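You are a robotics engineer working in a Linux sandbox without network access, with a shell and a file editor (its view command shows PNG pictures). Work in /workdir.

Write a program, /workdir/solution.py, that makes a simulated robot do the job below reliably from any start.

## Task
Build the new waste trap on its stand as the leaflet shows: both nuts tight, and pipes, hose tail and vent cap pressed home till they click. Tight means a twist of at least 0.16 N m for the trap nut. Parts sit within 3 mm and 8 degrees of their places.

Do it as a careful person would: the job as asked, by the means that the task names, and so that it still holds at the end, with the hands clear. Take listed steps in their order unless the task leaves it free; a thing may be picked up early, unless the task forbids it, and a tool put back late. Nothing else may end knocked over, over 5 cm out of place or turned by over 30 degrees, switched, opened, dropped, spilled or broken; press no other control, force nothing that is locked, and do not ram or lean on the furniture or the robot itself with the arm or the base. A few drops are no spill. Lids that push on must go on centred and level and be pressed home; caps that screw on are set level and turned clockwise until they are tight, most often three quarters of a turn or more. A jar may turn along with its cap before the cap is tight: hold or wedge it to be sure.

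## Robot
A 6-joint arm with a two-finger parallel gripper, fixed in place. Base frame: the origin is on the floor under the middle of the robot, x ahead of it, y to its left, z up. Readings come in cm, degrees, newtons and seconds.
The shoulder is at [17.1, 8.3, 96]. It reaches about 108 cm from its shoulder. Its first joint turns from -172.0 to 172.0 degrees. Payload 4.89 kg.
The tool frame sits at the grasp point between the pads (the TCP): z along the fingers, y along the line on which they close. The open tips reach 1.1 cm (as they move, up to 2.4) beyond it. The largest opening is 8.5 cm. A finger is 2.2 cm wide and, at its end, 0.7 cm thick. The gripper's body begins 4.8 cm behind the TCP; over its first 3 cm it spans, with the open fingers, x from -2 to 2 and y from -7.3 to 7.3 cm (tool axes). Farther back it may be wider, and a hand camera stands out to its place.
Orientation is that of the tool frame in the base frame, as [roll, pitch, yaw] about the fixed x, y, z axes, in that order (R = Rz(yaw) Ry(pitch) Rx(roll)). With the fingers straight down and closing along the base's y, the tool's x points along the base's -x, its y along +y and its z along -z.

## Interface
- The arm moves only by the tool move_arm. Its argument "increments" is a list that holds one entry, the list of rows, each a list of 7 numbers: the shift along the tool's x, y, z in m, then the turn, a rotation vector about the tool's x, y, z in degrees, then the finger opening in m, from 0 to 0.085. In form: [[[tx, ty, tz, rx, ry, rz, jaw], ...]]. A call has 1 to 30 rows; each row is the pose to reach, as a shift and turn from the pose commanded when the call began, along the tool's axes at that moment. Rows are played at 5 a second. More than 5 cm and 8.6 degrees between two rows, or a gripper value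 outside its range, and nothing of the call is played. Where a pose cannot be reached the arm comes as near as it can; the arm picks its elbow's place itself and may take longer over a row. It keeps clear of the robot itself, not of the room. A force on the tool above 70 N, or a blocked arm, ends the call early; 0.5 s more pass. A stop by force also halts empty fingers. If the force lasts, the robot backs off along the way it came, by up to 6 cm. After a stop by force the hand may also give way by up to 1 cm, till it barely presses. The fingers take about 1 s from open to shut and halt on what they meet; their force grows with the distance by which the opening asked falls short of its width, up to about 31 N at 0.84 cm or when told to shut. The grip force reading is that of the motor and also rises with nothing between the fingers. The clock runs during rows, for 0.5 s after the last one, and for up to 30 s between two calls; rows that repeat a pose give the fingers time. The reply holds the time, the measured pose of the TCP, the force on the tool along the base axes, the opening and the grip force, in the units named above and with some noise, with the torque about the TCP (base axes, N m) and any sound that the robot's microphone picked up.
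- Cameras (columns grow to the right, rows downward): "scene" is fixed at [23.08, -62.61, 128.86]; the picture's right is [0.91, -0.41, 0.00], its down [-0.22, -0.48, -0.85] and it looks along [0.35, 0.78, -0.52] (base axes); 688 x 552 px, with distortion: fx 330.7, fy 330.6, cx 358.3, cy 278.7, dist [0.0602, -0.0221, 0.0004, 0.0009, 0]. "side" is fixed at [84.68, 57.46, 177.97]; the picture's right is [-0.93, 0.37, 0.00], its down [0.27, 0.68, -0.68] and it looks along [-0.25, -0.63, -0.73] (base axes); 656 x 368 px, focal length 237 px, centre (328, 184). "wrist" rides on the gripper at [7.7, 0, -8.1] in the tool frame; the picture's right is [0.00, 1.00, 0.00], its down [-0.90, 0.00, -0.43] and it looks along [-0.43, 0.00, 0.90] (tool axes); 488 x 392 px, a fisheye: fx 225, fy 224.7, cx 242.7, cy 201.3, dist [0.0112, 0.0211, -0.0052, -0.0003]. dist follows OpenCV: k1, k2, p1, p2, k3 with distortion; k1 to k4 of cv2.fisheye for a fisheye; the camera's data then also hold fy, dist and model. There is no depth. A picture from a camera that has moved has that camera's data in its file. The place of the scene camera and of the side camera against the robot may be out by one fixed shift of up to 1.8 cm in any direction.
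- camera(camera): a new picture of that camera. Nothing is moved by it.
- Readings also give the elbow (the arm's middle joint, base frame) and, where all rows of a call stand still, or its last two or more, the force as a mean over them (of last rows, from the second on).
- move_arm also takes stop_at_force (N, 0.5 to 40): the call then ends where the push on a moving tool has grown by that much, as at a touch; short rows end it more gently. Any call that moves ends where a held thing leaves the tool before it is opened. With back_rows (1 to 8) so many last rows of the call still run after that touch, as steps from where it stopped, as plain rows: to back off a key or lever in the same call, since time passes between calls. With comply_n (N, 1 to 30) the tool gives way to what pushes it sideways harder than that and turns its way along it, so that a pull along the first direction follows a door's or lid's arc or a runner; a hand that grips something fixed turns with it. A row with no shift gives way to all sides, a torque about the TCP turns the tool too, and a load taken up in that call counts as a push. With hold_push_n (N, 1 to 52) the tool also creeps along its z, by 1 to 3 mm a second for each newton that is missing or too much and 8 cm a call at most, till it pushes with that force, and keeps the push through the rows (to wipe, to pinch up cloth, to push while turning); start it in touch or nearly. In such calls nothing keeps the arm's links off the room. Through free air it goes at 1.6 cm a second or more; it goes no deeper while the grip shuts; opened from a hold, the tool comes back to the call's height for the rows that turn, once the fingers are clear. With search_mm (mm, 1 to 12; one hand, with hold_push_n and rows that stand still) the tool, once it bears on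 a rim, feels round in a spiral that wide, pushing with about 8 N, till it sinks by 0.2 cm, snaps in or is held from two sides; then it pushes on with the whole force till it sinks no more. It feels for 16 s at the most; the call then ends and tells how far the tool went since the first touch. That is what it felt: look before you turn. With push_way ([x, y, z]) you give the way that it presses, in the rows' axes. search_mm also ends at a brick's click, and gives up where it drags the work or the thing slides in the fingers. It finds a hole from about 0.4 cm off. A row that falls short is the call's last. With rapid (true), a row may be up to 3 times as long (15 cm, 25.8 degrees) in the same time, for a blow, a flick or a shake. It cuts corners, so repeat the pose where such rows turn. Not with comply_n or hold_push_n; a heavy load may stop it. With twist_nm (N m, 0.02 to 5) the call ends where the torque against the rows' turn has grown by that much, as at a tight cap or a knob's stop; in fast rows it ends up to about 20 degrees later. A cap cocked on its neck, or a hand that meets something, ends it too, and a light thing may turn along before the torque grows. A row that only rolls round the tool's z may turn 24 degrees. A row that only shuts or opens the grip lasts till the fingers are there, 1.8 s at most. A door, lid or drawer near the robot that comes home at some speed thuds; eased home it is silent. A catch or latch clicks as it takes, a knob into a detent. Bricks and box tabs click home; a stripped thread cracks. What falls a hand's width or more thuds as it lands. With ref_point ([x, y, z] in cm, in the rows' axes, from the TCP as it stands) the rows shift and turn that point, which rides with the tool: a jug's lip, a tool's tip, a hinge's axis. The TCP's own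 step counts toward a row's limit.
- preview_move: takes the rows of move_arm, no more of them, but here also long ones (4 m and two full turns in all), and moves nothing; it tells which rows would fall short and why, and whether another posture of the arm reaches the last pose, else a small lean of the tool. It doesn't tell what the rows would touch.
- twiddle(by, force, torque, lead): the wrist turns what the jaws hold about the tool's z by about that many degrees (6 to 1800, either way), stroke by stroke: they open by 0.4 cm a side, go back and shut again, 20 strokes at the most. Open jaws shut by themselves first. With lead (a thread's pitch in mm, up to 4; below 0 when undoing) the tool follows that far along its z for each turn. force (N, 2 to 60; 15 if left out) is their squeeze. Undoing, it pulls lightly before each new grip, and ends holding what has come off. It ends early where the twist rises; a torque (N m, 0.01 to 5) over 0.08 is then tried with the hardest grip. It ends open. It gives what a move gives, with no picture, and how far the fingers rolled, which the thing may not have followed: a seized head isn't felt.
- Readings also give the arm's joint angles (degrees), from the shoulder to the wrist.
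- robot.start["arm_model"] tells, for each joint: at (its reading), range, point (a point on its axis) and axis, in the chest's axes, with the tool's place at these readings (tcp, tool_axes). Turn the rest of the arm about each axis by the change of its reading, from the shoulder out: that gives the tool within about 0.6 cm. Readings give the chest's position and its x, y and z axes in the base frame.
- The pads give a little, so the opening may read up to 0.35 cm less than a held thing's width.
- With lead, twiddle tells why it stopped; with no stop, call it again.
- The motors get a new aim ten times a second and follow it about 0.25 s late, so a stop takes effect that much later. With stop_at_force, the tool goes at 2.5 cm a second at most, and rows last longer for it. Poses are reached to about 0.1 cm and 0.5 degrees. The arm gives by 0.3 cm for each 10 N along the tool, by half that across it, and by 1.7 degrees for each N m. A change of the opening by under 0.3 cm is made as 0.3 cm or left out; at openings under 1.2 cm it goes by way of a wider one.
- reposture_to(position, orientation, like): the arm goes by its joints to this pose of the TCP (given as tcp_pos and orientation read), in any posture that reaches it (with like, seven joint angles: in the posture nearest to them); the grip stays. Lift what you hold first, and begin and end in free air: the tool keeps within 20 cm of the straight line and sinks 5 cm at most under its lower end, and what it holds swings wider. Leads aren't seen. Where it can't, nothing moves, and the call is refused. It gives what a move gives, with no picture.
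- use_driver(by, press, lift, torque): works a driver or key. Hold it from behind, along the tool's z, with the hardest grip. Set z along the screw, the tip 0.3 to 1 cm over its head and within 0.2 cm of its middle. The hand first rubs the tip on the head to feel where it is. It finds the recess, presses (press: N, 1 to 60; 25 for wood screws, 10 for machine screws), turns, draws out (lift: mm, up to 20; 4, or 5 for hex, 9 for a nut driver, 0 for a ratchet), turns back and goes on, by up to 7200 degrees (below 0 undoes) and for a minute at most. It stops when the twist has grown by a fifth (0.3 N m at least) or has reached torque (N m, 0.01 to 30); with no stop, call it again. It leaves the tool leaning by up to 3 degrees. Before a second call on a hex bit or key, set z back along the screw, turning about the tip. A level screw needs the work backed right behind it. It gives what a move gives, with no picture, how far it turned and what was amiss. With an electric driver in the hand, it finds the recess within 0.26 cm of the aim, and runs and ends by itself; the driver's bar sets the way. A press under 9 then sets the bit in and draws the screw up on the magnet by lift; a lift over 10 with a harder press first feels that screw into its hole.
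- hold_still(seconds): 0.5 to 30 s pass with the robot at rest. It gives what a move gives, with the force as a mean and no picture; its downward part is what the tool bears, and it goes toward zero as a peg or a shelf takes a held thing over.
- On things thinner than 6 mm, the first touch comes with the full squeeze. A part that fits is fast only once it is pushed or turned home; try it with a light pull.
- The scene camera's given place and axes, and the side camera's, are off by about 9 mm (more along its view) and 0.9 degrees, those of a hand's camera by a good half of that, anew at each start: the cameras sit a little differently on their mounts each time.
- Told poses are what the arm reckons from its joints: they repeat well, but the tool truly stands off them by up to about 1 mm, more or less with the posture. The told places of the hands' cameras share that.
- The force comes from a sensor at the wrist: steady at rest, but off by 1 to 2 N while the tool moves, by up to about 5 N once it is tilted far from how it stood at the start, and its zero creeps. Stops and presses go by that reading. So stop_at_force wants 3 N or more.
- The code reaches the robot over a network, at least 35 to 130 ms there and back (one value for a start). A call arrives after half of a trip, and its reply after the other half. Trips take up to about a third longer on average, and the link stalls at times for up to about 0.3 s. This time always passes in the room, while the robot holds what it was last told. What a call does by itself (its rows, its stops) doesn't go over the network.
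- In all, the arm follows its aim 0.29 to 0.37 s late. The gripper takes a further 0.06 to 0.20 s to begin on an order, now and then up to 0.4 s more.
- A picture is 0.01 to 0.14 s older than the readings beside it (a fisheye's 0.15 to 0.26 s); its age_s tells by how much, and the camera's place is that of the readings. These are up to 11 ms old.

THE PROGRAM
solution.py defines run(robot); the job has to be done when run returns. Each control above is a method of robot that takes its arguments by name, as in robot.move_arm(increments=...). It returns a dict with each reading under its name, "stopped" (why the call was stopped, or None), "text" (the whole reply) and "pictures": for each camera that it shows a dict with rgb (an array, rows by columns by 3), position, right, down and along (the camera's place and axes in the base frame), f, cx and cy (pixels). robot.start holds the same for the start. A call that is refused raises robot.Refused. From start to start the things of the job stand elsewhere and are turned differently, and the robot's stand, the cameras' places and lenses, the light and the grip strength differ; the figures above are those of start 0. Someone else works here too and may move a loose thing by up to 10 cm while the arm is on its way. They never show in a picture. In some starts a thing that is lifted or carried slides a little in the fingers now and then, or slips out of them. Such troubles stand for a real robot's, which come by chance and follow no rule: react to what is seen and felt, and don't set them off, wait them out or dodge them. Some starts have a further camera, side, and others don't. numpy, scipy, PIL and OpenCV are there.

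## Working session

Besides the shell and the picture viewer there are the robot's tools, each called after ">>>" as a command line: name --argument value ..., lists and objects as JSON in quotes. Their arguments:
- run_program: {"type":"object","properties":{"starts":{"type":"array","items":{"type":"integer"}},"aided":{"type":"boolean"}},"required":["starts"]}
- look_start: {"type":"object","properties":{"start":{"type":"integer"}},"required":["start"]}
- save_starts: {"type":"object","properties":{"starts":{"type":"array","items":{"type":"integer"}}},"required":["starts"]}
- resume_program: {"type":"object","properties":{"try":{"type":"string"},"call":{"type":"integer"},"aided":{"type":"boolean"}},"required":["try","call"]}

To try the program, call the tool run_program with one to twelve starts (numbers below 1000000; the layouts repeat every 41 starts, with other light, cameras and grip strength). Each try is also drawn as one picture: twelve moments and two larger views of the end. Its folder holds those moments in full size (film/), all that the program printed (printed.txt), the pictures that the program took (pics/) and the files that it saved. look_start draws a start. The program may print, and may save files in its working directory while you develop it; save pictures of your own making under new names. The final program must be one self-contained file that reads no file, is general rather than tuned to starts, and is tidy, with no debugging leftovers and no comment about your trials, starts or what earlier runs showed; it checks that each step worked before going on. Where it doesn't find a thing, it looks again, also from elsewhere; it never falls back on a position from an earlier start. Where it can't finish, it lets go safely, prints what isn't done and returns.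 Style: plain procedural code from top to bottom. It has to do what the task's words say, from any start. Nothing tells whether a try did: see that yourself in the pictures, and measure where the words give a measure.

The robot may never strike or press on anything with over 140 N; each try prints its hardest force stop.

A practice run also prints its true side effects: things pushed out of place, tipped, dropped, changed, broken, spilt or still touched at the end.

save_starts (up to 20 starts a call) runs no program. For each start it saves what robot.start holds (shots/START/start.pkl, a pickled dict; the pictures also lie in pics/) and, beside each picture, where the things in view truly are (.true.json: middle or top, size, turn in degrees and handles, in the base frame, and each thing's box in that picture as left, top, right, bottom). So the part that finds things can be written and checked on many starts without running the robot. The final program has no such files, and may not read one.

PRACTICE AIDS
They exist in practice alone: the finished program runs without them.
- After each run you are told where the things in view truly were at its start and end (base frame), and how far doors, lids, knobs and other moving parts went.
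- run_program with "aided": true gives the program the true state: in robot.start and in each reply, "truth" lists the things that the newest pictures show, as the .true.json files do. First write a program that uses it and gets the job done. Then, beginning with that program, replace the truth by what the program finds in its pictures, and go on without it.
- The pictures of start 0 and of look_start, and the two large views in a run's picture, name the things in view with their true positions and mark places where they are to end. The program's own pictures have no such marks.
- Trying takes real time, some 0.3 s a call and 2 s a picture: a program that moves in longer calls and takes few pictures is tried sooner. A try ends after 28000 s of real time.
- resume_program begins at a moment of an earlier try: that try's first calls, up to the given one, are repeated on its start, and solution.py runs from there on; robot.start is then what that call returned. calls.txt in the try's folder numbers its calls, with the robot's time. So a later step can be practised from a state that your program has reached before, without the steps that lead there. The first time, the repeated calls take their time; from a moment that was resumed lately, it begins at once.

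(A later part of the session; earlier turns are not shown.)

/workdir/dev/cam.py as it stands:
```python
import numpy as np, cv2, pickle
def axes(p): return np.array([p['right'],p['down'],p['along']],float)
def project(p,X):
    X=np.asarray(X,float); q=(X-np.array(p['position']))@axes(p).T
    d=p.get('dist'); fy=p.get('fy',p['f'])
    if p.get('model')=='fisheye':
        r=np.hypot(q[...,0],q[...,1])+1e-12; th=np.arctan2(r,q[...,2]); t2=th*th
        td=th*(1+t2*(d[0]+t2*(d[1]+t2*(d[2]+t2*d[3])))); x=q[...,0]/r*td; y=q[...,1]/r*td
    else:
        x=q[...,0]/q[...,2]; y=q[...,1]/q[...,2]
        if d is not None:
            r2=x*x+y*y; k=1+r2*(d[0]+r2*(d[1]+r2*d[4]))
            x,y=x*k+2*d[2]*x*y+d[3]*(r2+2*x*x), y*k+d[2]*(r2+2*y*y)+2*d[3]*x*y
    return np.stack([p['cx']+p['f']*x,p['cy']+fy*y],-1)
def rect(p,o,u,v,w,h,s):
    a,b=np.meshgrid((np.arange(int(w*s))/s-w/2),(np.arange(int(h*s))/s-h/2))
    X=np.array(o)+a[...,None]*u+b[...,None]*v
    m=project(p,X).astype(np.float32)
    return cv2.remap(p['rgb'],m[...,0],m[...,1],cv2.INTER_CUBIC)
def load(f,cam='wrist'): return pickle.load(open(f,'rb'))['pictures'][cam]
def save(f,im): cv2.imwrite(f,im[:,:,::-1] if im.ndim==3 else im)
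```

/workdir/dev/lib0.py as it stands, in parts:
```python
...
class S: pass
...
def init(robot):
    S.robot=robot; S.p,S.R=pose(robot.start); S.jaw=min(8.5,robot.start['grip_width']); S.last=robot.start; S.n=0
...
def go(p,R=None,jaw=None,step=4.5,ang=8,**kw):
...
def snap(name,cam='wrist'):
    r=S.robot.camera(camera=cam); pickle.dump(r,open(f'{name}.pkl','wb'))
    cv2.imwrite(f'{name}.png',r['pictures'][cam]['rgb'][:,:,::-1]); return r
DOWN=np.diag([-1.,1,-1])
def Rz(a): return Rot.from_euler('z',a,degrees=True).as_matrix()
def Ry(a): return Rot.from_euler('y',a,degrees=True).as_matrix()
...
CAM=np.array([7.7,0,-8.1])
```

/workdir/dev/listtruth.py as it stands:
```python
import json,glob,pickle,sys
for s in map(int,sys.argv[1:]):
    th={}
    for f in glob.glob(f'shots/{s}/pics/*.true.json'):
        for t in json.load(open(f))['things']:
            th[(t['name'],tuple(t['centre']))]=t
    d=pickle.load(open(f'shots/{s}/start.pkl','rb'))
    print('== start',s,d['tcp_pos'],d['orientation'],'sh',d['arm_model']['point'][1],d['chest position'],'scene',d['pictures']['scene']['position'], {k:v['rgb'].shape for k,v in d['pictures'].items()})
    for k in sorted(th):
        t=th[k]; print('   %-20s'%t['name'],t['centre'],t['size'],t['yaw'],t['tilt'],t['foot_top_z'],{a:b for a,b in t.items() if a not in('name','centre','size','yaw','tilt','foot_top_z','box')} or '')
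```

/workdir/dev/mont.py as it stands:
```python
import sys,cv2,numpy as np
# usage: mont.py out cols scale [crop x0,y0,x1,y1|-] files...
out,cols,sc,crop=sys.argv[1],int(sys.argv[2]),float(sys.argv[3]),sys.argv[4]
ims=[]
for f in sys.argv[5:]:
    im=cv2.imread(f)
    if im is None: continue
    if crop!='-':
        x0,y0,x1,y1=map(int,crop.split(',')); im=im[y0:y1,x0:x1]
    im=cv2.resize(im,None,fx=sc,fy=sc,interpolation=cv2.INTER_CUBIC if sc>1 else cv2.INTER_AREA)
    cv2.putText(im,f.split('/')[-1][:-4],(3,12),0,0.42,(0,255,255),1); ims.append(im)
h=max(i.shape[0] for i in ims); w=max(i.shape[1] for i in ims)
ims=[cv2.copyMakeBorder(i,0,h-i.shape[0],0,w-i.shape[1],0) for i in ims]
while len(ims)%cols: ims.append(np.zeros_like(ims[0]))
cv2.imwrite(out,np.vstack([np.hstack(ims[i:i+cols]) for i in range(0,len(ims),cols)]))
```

View /workdir/pics/a.png

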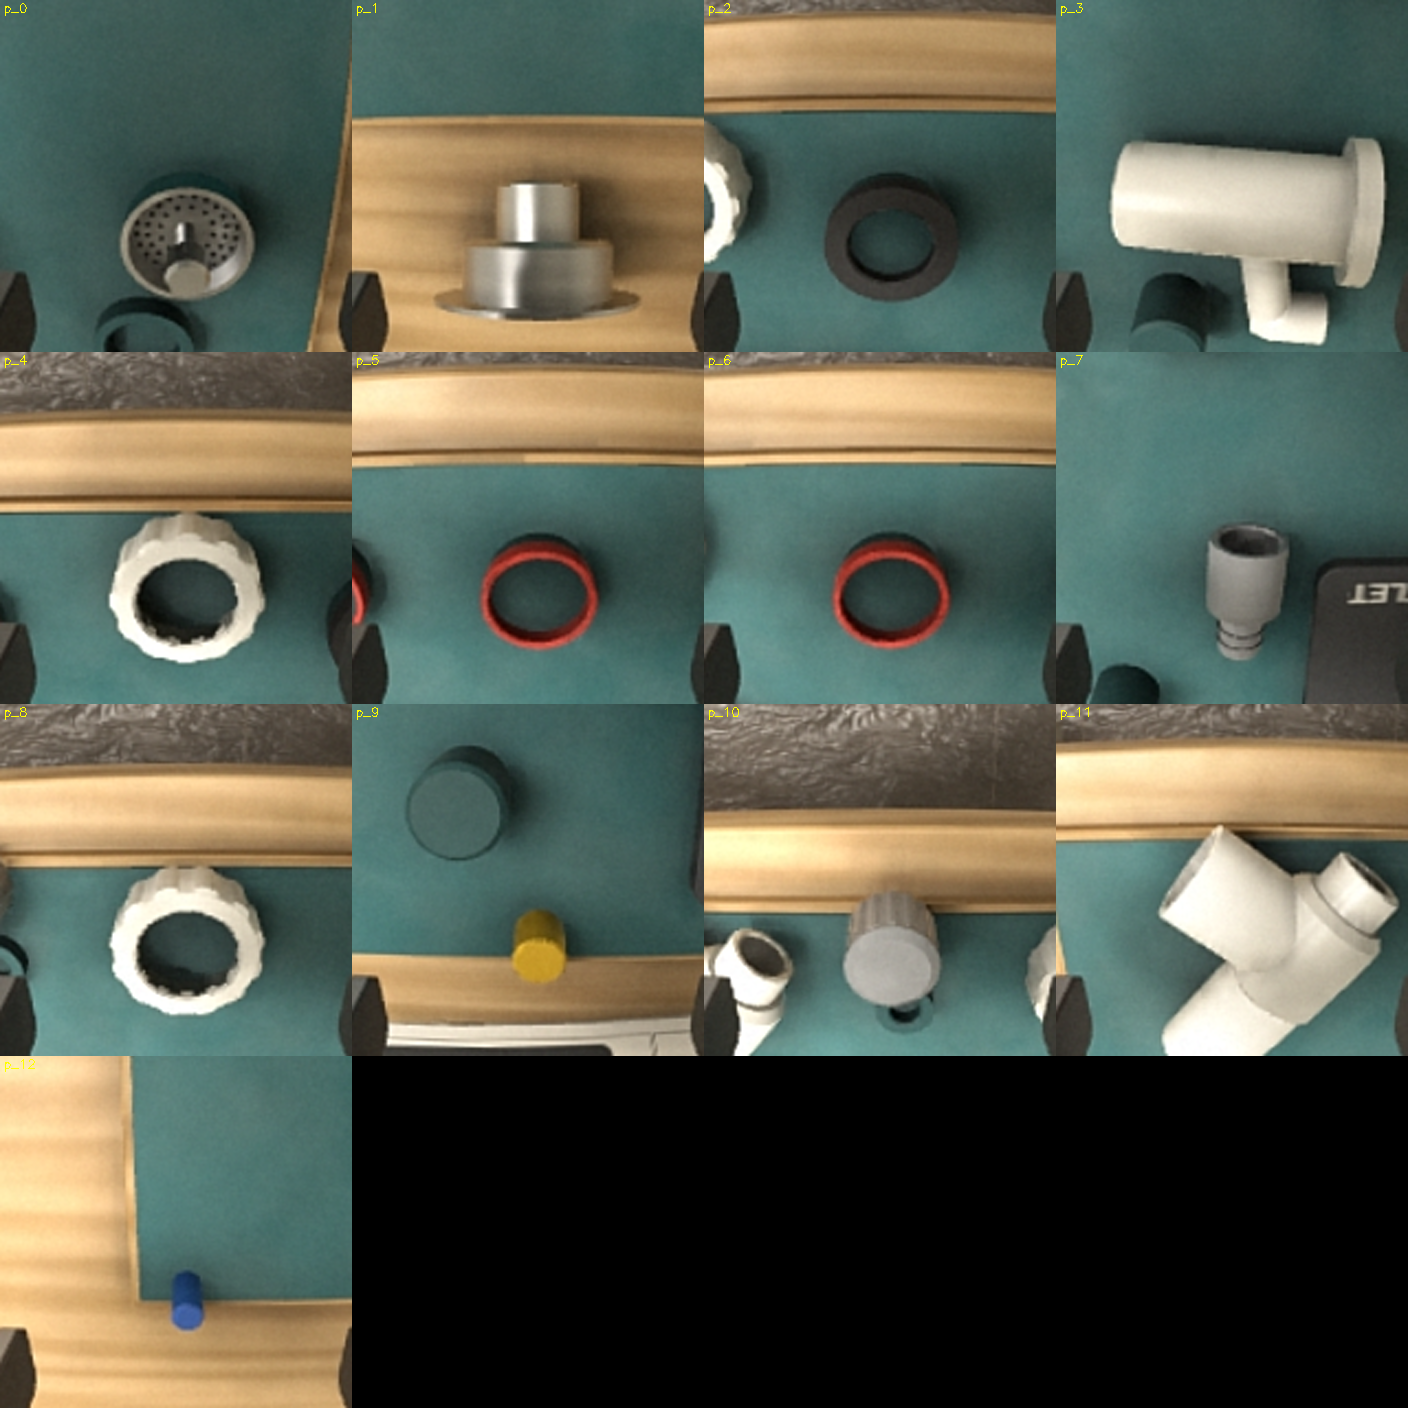

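View /workdir/pics/b.png

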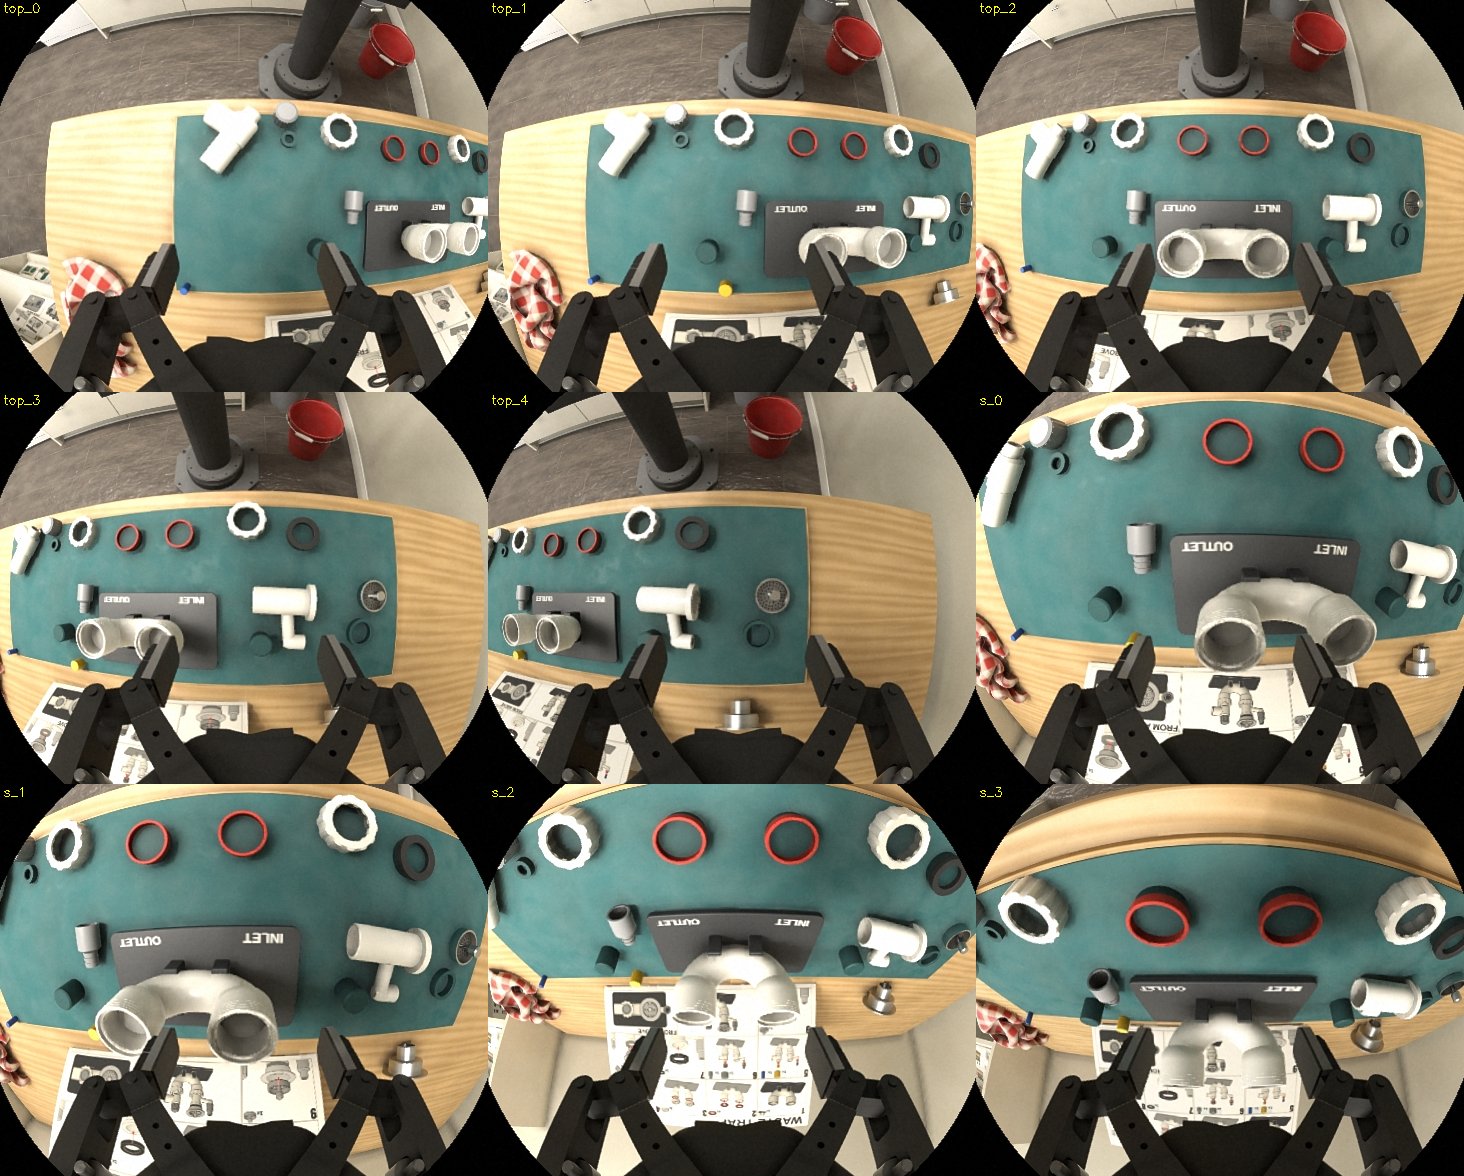

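```bash
cd /workdir; for s in 2 5 7 9 10 13 17 22 26 28 31 35; do cp shots/$s/pics/000_scene.png /tmp/s$s.png; done; python3 dev/mont.py pics/a.png 4 0.55 - /tmp/s{2,5,7,9,10,13,17,22,26,28,31,35}.png
cat > dev/dist.py <<'E'
import json,glob,pickle,sys,collections,numpy as np
rows=collections.defaultdict(list)
for s in range(41):
    th={}
    for f in glob.glob(f'shots/{s}/pics/*.true.json'):
        for t in json.load(open(f))['things']:
            th[(t['name'],tuple(t['centre']))]=t
    seals=sorted([k[1] for k in th if k[0]=='red seal'])
    b=np.array([seals[0][0]+9.5,(seals[0][1]+seals[1][1])/2,0])
    for k,t in th.items(): rows[k[0]].append((s,*(np.array(t['centre'])-b).round(1),t['tilt'],t['yaw']))
usual={'inlet pipe':85,'outlet tee':90,'hose tail':90}
for k,v in rows.items():
    a=np.array(v); print(k,'x',a[:,1].min(),a[:,1].max(),'y',a[:,2].min(),a[:,2].max())
    z=collections.Counter(a[:,3]).most_common(1)[0][0]
    print('    ',' '.join('%d:(%.0f,%.0f,%.1f t%d)'%tuple(r[:5]) for r in v if r[4]!=usual.get(k,0) or r[3]!=z))
print(rows['waste trap leaflet'])
ds=set()
for s in range(44):
    d=pickle.load(open(f'shots/{s}/start.pkl','rb')); w=d['pictures']['wrist']
    from scipy.spatial.transform import Rotation as Rot
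    R=Rot.from_euler('xyz',d['orientation'],degrees=True).as_matrix()
    ds.add((w['f'],w['fy'],w['cx'],w['cy'],tuple(w['dist']),tuple((R.T@(w['position']-d['tcp_pos'])).round(1)),tuple((R.T@w['along']).round(2)+0)))
print(len(ds)); print(list(ds)[:3])
E
python3 dev/dist.py | sed 's/np.float64//g'
```

```text
red seal x -9.5 -9.5 y -4.6 4.6
     
waste gasket x -9.5 -9.5 y 23.5 23.5
     
waste bowl x -11.9 19.7 y 26.7 35.5
     0:(19,31,76.5 t59) 13:(6,34,77.5 t1) 20:(18,35,76.5 t59) 25:(19,28,76.5 t59) 32:(19,31,76.5 t59) 36:(18,32,76.5 t59) 39:(20,33,76.5 t59) 40:(20,34,76.5 t59)
basket strainer x -15.7 14.0 y 12.7 35.5
     12:(-15,14,76.8 t26) 15:(-16,33,76.6 t22)
blue check valve x -16.4 16.2 y -40.5 7.3
     4:(-16,-2,75.4 t0) 5:(-16,7,74.6 t90) 12:(16,-23,74.6 t90) 13:(-16,3,74.6 t90) 24:(16,-12,75.1 t115)
yellow vent float x -16.5 18.2 y -41.2 2.0
     8:(17,-31,75.0 t90) 16:(18,-38,75.0 t90) 17:(-16,-32,75.2 t0) 18:(18,-9,75.0 t90) 30:(18,-20,75.0 t90) 32:(18,-23,75.0 t90) 39:(18,-16,75.0 t90) 40:(17,-37,75.0 t90)
trap nut x -15.2 15.8 y -38.3 33.9
     1:(16,32,75.8 t16) 1:(15,-29,76.1 t23) 2:(-15,-23,76.0 t21) 4:(-15,-21,76.0 t21) 23:(-15,16,76.0 t20) 24:(-15,15,75.9 t19) 30:(-15,-23,75.9 t19) 33:(-15,16,76.0 t20) 36:(-15,-12,75.9 t20)
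inlet pipe x -5.6 17.4 y 16.4 36.2
     2:(7,20,79.4 t2) 11:(11,22,76.8 t84) 12:(14,18,76.6 t97) 13:(10,24,77.3 t71) 16:(17,26,76.1 t77) 17:(7,20,79.4 t2) 26:(11,18,77.9 t43) 30:(7,20,79.4 t2) 31:(15,27,76.5 t78) 36:(7,20,79.4 t2) 39:(13,21,76.6 t81)
hose tail x -16.0 23.8 y -39.6 -3.0
     6:(24,-36,75.5 t104) 7:(-16,-20,75.8 t81) 13:(8,-34,76.6 t90) 15:(16,-31,75.7 t82) 24:(0,-34,76.6 t90) 28:(16,-36,75.8 t113) 37:(-16,-36,75.9 t117)
outlet tee x -16.2 17.5 y -38.9 1.1
     9:(18,-28,76.4 t80) 10:(15,-25,76.8 t91) 11:(16,-32,76.7 t78) 12:(7,-21,80.4 t0) 24:(8,-14,77.2 t90) 29:(-16,1,76.5 t90) 31:(-12,-29,77.1 t88)
vent cap x -16.2 17.9 y -41.2 -4.8
     2:(17,-35,75.7 t90) 7:(17,-5,75.7 t90) 11:(-16,-26,76.1 t21) 14:(17,-20,75.7 t90) 19:(17,-9,75.8 t90) 30:(16,-34,76.1 t22) 34:(18,-29,75.7 t90) 37:(16,-29,76.1 t24)
trap bend stand x 5.5 5.5 y 0.0 0.0
     
teal work board x 0.0 0.0 y 0.0 0.0
     
waste trap leaflet x 29.8 32.0 y -2.8 3.1
     
[(1, (30.0), (3.1), (87.3), 0, -85.0), (10, (32.0), (-2.8), (87.3), 0, -82.0), (31, (29.8), (-2.6), (87.3), 0, -81.0)]
8
[(225.0, 224.7, 242.7, 201.3, ((0.0112), (0.0211), (-0.0052), (-0.0003)), ((7.6), (-0.0), (-7.9)), ((-0.43), (0.0), (0.9))), (225.0, 224.7, 242.7, 201.3, ((0.0112), (0.0211), (-0.0052), (-0.0003)), ((7.7), (-0.1), (-8.1)), ((-0.43), (0.0), (0.9))), (225.0, 224.7, 242.7, 201.3, ((0.0112), (0.0211), (-0.0052), (-0.0003)), ((7.5), (0.0), (-7.9)), ((-0.43), (0.0), (0.9)))]
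```

View /workdir/pics/a.png

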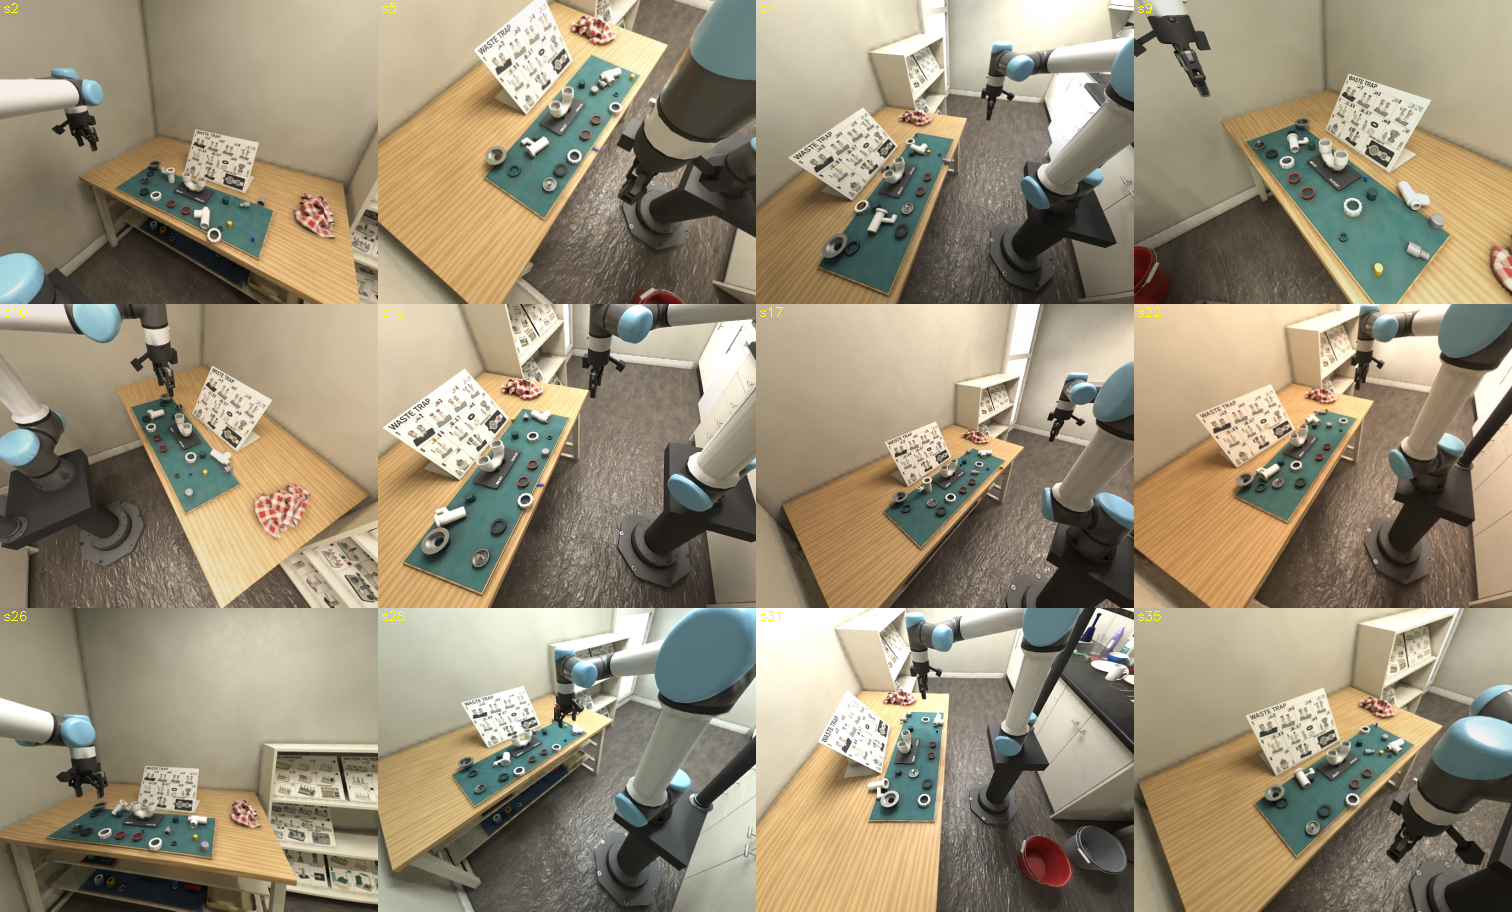

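```bash
cd /workdir; cat > dev/body.py <<'E'
def run(robot):
    init(robot)
    th=robot.start['truth']
    seals=sorted([t['centre'] for t in th if t['name']=='red seal'])
    bx,by=seals[0][0]+9.5,(seals[0][1]+seals[1][1])/2
    def settle(): robot.hold_still(seconds=0.5)
    def view(c,yaw,tilt,d,name):
        R=Rz(yaw)@Ry(tilt)@DOWN
        look=R@np.array([-0.33,0,0.944])
        p=np.array(c)-look*d-R@CAM
        if abs(yaw-S.yaw)>100: go((p+S.p)/2,Rz((yaw+S.yaw)/2)@DOWN)
        S.yaw=yaw
        r=go(p,R,stop_at_force=None) if 0 else go(p,R); settle(); snap(name); return r
    S.yaw=0
    go([bx-5,by,100],DOWN)
    for k,(yaw,tilt) in enumerate(((0,0),(0,-25),(0,25),(80,0),(150,0),(75,20),(-5,10),(-80,0),(-150,0),(-75,20))):
        view([bx,by,80],yaw,tilt,24,f'cal_{k}')
    for k,yaw in enumerate((-120,-60,0,60,120)):
        view([bx+5.5,by,85],yaw,-5,19,f'sock_{k}')
    go([S.p[0],S.p[1],98],Rz(60)@DOWN); S.yaw=60
    for t in sorted(th,key=lambda t:-t['centre'][1]):
        c=np.array(t['centre']); nm=t['name'].split()[-1]+('%d'%c[1])
        if t['name']=='red seal' and c[1]<0: continue
        if t['name']=='trap nut' and c[1]<0: continue
        go([S.p[0],S.p[1],95]); go([c[0],c[1],95],DOWN); S.yaw=0
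        ys=(-120,-60,0,60,120) if t['name'] not in('waste bowl',) else (-100,-50,0,50,100)
        for k,yaw in enumerate(ys):
            view(c,yaw,0,16,f'{nm}_{k}')
        go([c[0],c[1],95],Rz(60)@DOWN)
    go([50,-20,105],DOWN)
    cam=robot.start['pictures']['scene']
    c=cam['position']+cam['along']*32+np.array([0,0,-6])
    for k,(yaw,jaw) in enumerate(((-24,8.5),(66,8.5),(66,4),(66,0),(-24,0),(-114,8.5),(-160,8.5))):
        go(c,Rz(yaw)@DOWN,jaw); robot.hold_still(seconds=1.2); snap(f'g_{k}','scene'); r=snap(f'gw_{k}'); print(r.keys(),S.last['grip_width'])
E
cat dev/lib0.py dev/body.py > solution.py
```

```text
(no output)
```

>>> run_program --starts '[0]' --aided true

```text
start 0: the program ran to its end; ended at 387 s after 284 calls; force stops 0; side effects: none; picture: runs/007_start0/film.png
truly, at the start (base frame, cm): red seal middle [58.1, 5.6, 76.5], turned -90.0 degrees; red seal middle [58.1, -3.6, 76.5], turned -90.0 degrees; waste gasket middle [58.1, 24.5, 76.5], turned -90.0 degrees; waste bowl middle [86.7, 32.0, 76.5], turned 82.0 degrees; basket strainer middle [67.6, 36.5, 77.0], turned 170.0 degrees; blue check valve middle [81.0, -38.6, 76.4], turned -13.0 degrees; yellow vent float middle [80.6, -15.4, 76.3], turned -79.0 degrees; trap nut middle [56.1, 15.9, 76.1], turned 111.0 degrees; trap nut middle [56.0, -14.2, 76.1], turned -112.0 degrees; inlet pipe middle [70.6, 21.1, 76.8], turned 178.0 degrees; hose tail middle [68.2, -12.4, 76.5], turned -4.0 degrees; outlet tee middle [57.1, -32.5, 77.1], turned -127.0 degrees; vent cap middle [53.9, -23.1, 76.6], turned 174.0 degrees
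truly, at the end (base frame, cm): red seal middle [58.1, 5.6, 76.5], turned -90.0 degrees; red seal middle [58.1, -3.6, 76.5], turned -90.0 degrees; waste gasket middle [58.1, 24.5, 76.5], turned -90.0 degrees; waste bowl middle [86.7, 32.0, 76.5], turned 82.0 degrees; basket strainer middle [67.6, 36.5, 77.0], turned 170.0 degrees; blue check valve middle [81.0, -38.6, 76.4], turned -13.0 degrees; yellow vent float middle [80.6, -15.4, 76.3], turned -79.0 degrees; trap nut middle [60.8, 12.7, 76.1], turned 112.0 degrees; trap nut middle [56.0, -14.2, 76.1], turned -112.0 degrees; inlet pipe middle [70.6, 21.1, 76.8], turned 178.0 degrees; hose tail middle [68.2, -12.1, 76.5], turned 86.0 degrees; outlet tee middle [57.1, -32.5, 77.1], turned -127.0 degrees; vent cap middle [53.9, -23.1, 76.6], turned 174.0 degrees
dict_keys(['stopped', 'text', 'taken', 'truth', 'pictures']) 8.53
dict_keys(['stopped', 'text', 'taken', 'truth', 'pictures']) 8.53
dict_keys(['stopped', 'text', 'taken', 'truth', 'pictures']) 4.09
dict_keys(['stopped', 'text', 'taken', 'truth', 'pictures']) 0.0
dict_keys(['stopped', 'text', 'taken', 'truth', 'pictures']) 0.0
dict_keys(['stopped', 'text', 'taken', 'truth', 'pictures']) 8.53
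dict_keys(['stopped', 'text', 'taken', 'truth', 'pictures']) 8.53
```

```bash
cd /workdir; R=runs/007_start0; python3 dev/mont.py pics/a.png 4 1.1 200,0,540,400 $R/g_{0..6}.png; python3 dev/mont.py pics/b.png 4 0.75 - $R/gw_{1..3}.png $R/sock_{0..4}.png
```

```text
(no output)
```

View /workdir/pics/a.png

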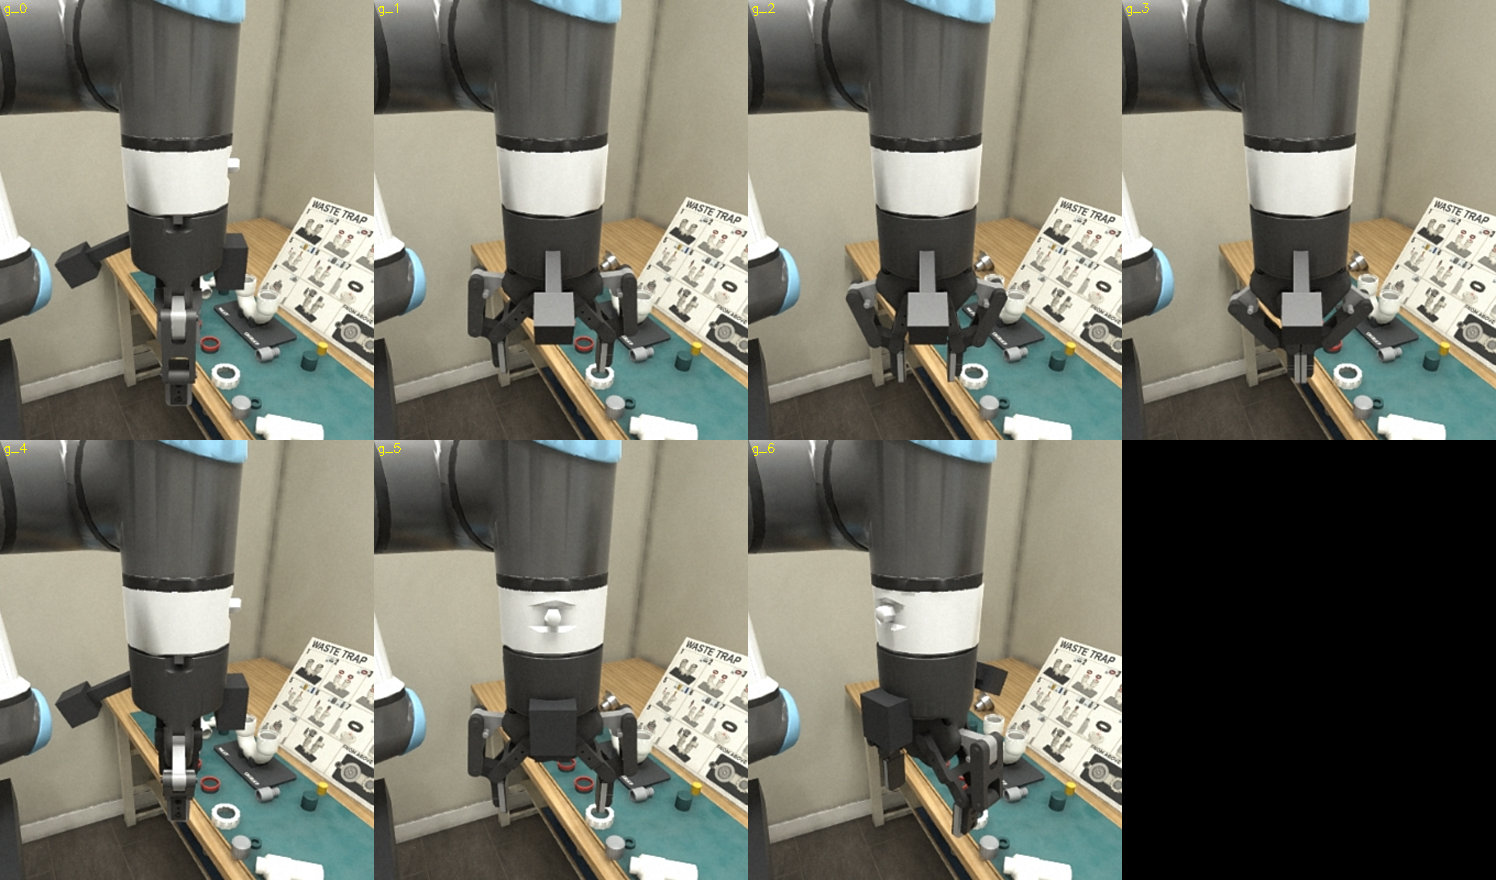

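View /workdir/pics/b.png

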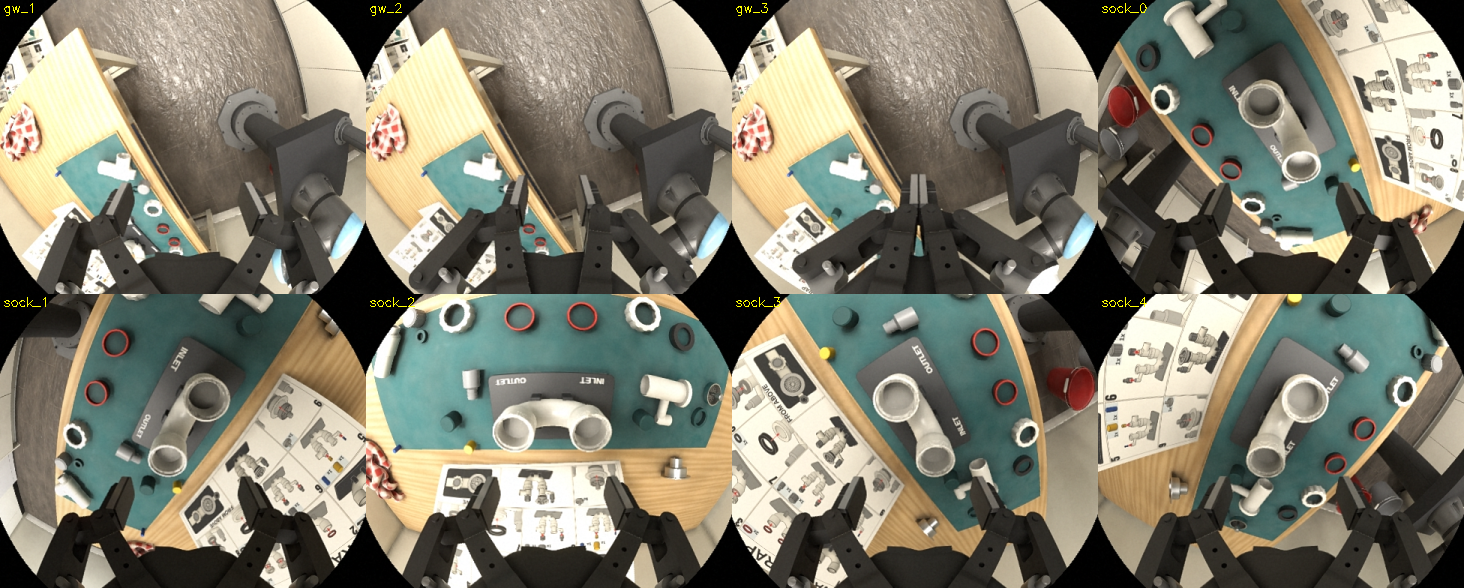

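```bash
cd /workdir
cat > dev/ba.py <<'E'
import sys,glob,pickle; sys.path.insert(0,'dev')
import numpy as np, cv2
from cam import *
from scipy.spatial.transform import Rotation as Rot
from scipy.optimize import least_squares
def rays(p,uv):
    x=(uv[:,0]-p['cx'])/p['f']; y=(uv[:,1]-p['cy'])/p['fy']; td=np.hypot(x,y)+1e-12; th=td.copy(); d=p['dist']
    for _ in range(8):
        t2=th*th; th=td/(1+t2*(d[0]+t2*(d[1]+t2*(d[2]+t2*d[3]))))
    return np.stack([x/td*np.sin(th),y/td*np.sin(th),np.cos(th)],1)
fs=sorted(glob.glob(sys.argv[1]+'/cal_*.pkl'))+sorted(glob.glob(sys.argv[1]+'/sock_*.pkl'))
P=[load(f) for f in fs]
for p in P:
    u,s,vt=np.linalg.svd(axes(p)); p['A']=u@vt
sift=cv2.SIFT_create(contrastThreshold=0.02)
F=[]
for p in P:
    g=cv2.cvtColor(p['rgb'],cv2.COLOR_RGB2GRAY); m=np.zeros_like(g); cv2.circle(m,(243,201),235,255,-1); m[240:]=0
    k,d=sift.detectAndCompute(g,m); uv=np.array([x.pt for x in k])-0.25; F.append((rays(p,uv),d))
def poses(c):
    dR=Rot.from_rotvec(c[3:6]).as_matrix()
    return [(p['position']+p['A'].T@c[:3], p['A'].T@dR) for p in P]
M=[]
bf=cv2.BFMatcher()
for i in range(len(P)):
    for j in range(i):
        for a,b in bf.knnMatch(F[i][1],F[j][1],k=2):
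            if a.distance<0.7*b.distance: M.append((i,j,*F[i][0][a.queryIdx],*F[j][0][a.trainIdx]))
M=np.array(M); I=M[:,0].astype(int); J=M[:,1].astype(int); print(len(M))
def res(c):
    ps=poses(c); o=np.array([a for a,b in ps]); R=np.array([b for a,b in ps])
    d1=np.einsum('nij,nj->ni',R[I],M[:,2:5]); d2=np.einsum('nij,nj->ni',R[J],M[:,5:8]); b=o[I]-o[J]
    e=np.einsum('ni,ni->n',np.cross(d1,d2),b)
    return e/np.sqrt((np.cross(d1,b)**2).sum(1)+(np.cross(d2,b)**2).sum(1))*225
c=np.zeros(6)
for sc in (3,1,0.3):
    r=least_squares(res,c,loss='cauchy',f_scale=sc); c=r.x; print(c[:3].round(3),np.degrees(c[3:]).round(3),np.median(abs(r.fun)))
np.save(sys.argv[1]+'/calib.npy',c)
E
python3 dev/ba.py runs/007_start0
```

```text
5605
[ 0.003 -0.066 -1.393] [ 0.489 -0.92   0.176] 0.4944244786503766
[-0.005 -0.121 -1.346] [ 0.424 -0.916  0.222] 0.47902435150702805
[-0.004 -0.128 -1.328] [ 0.421 -0.922  0.219] 0.4721393092455999
```

```bash
cd /workdir; cat > dev/t2.py <<'E'
import sys; sys.path.insert(0,'dev')
from cam import *
from scipy.spatial.transform import Rotation as Rot
R='runs/007_start0/'
c=np.load(R+'calib.npy')
def fix(p):
    q=dict(p); A=axes(p); q['position']=p['position']+A.T@c[:3]; B=(A.T@Rot.from_rotvec(c[3:]).as_matrix()).T; q['right'],q['down'],q['along']=B; return q
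if __name__=='__main__':
    ims=[]
    for n in ['cal_0','cal_2','cal_4','cal_7']:
        p=fix(load(R+n+'.pkl'))
        im=rect(p,[67.6,1,77.0],np.array([0,-1.,0]),np.array([-1.,0,0]),36,30,20)
        for y in (-3.6,5.6): cv2.circle(im,(int((18-(y-1))*20),int((15+9.5)*20)),44,(255,255,0),1)
        ims.append(im)
    save('pics/a.png',np.vstack([np.hstack(ims[:2]),np.hstack(ims[2:])]))
E
python3 dev/t2.py
```

```text
(no output)
```

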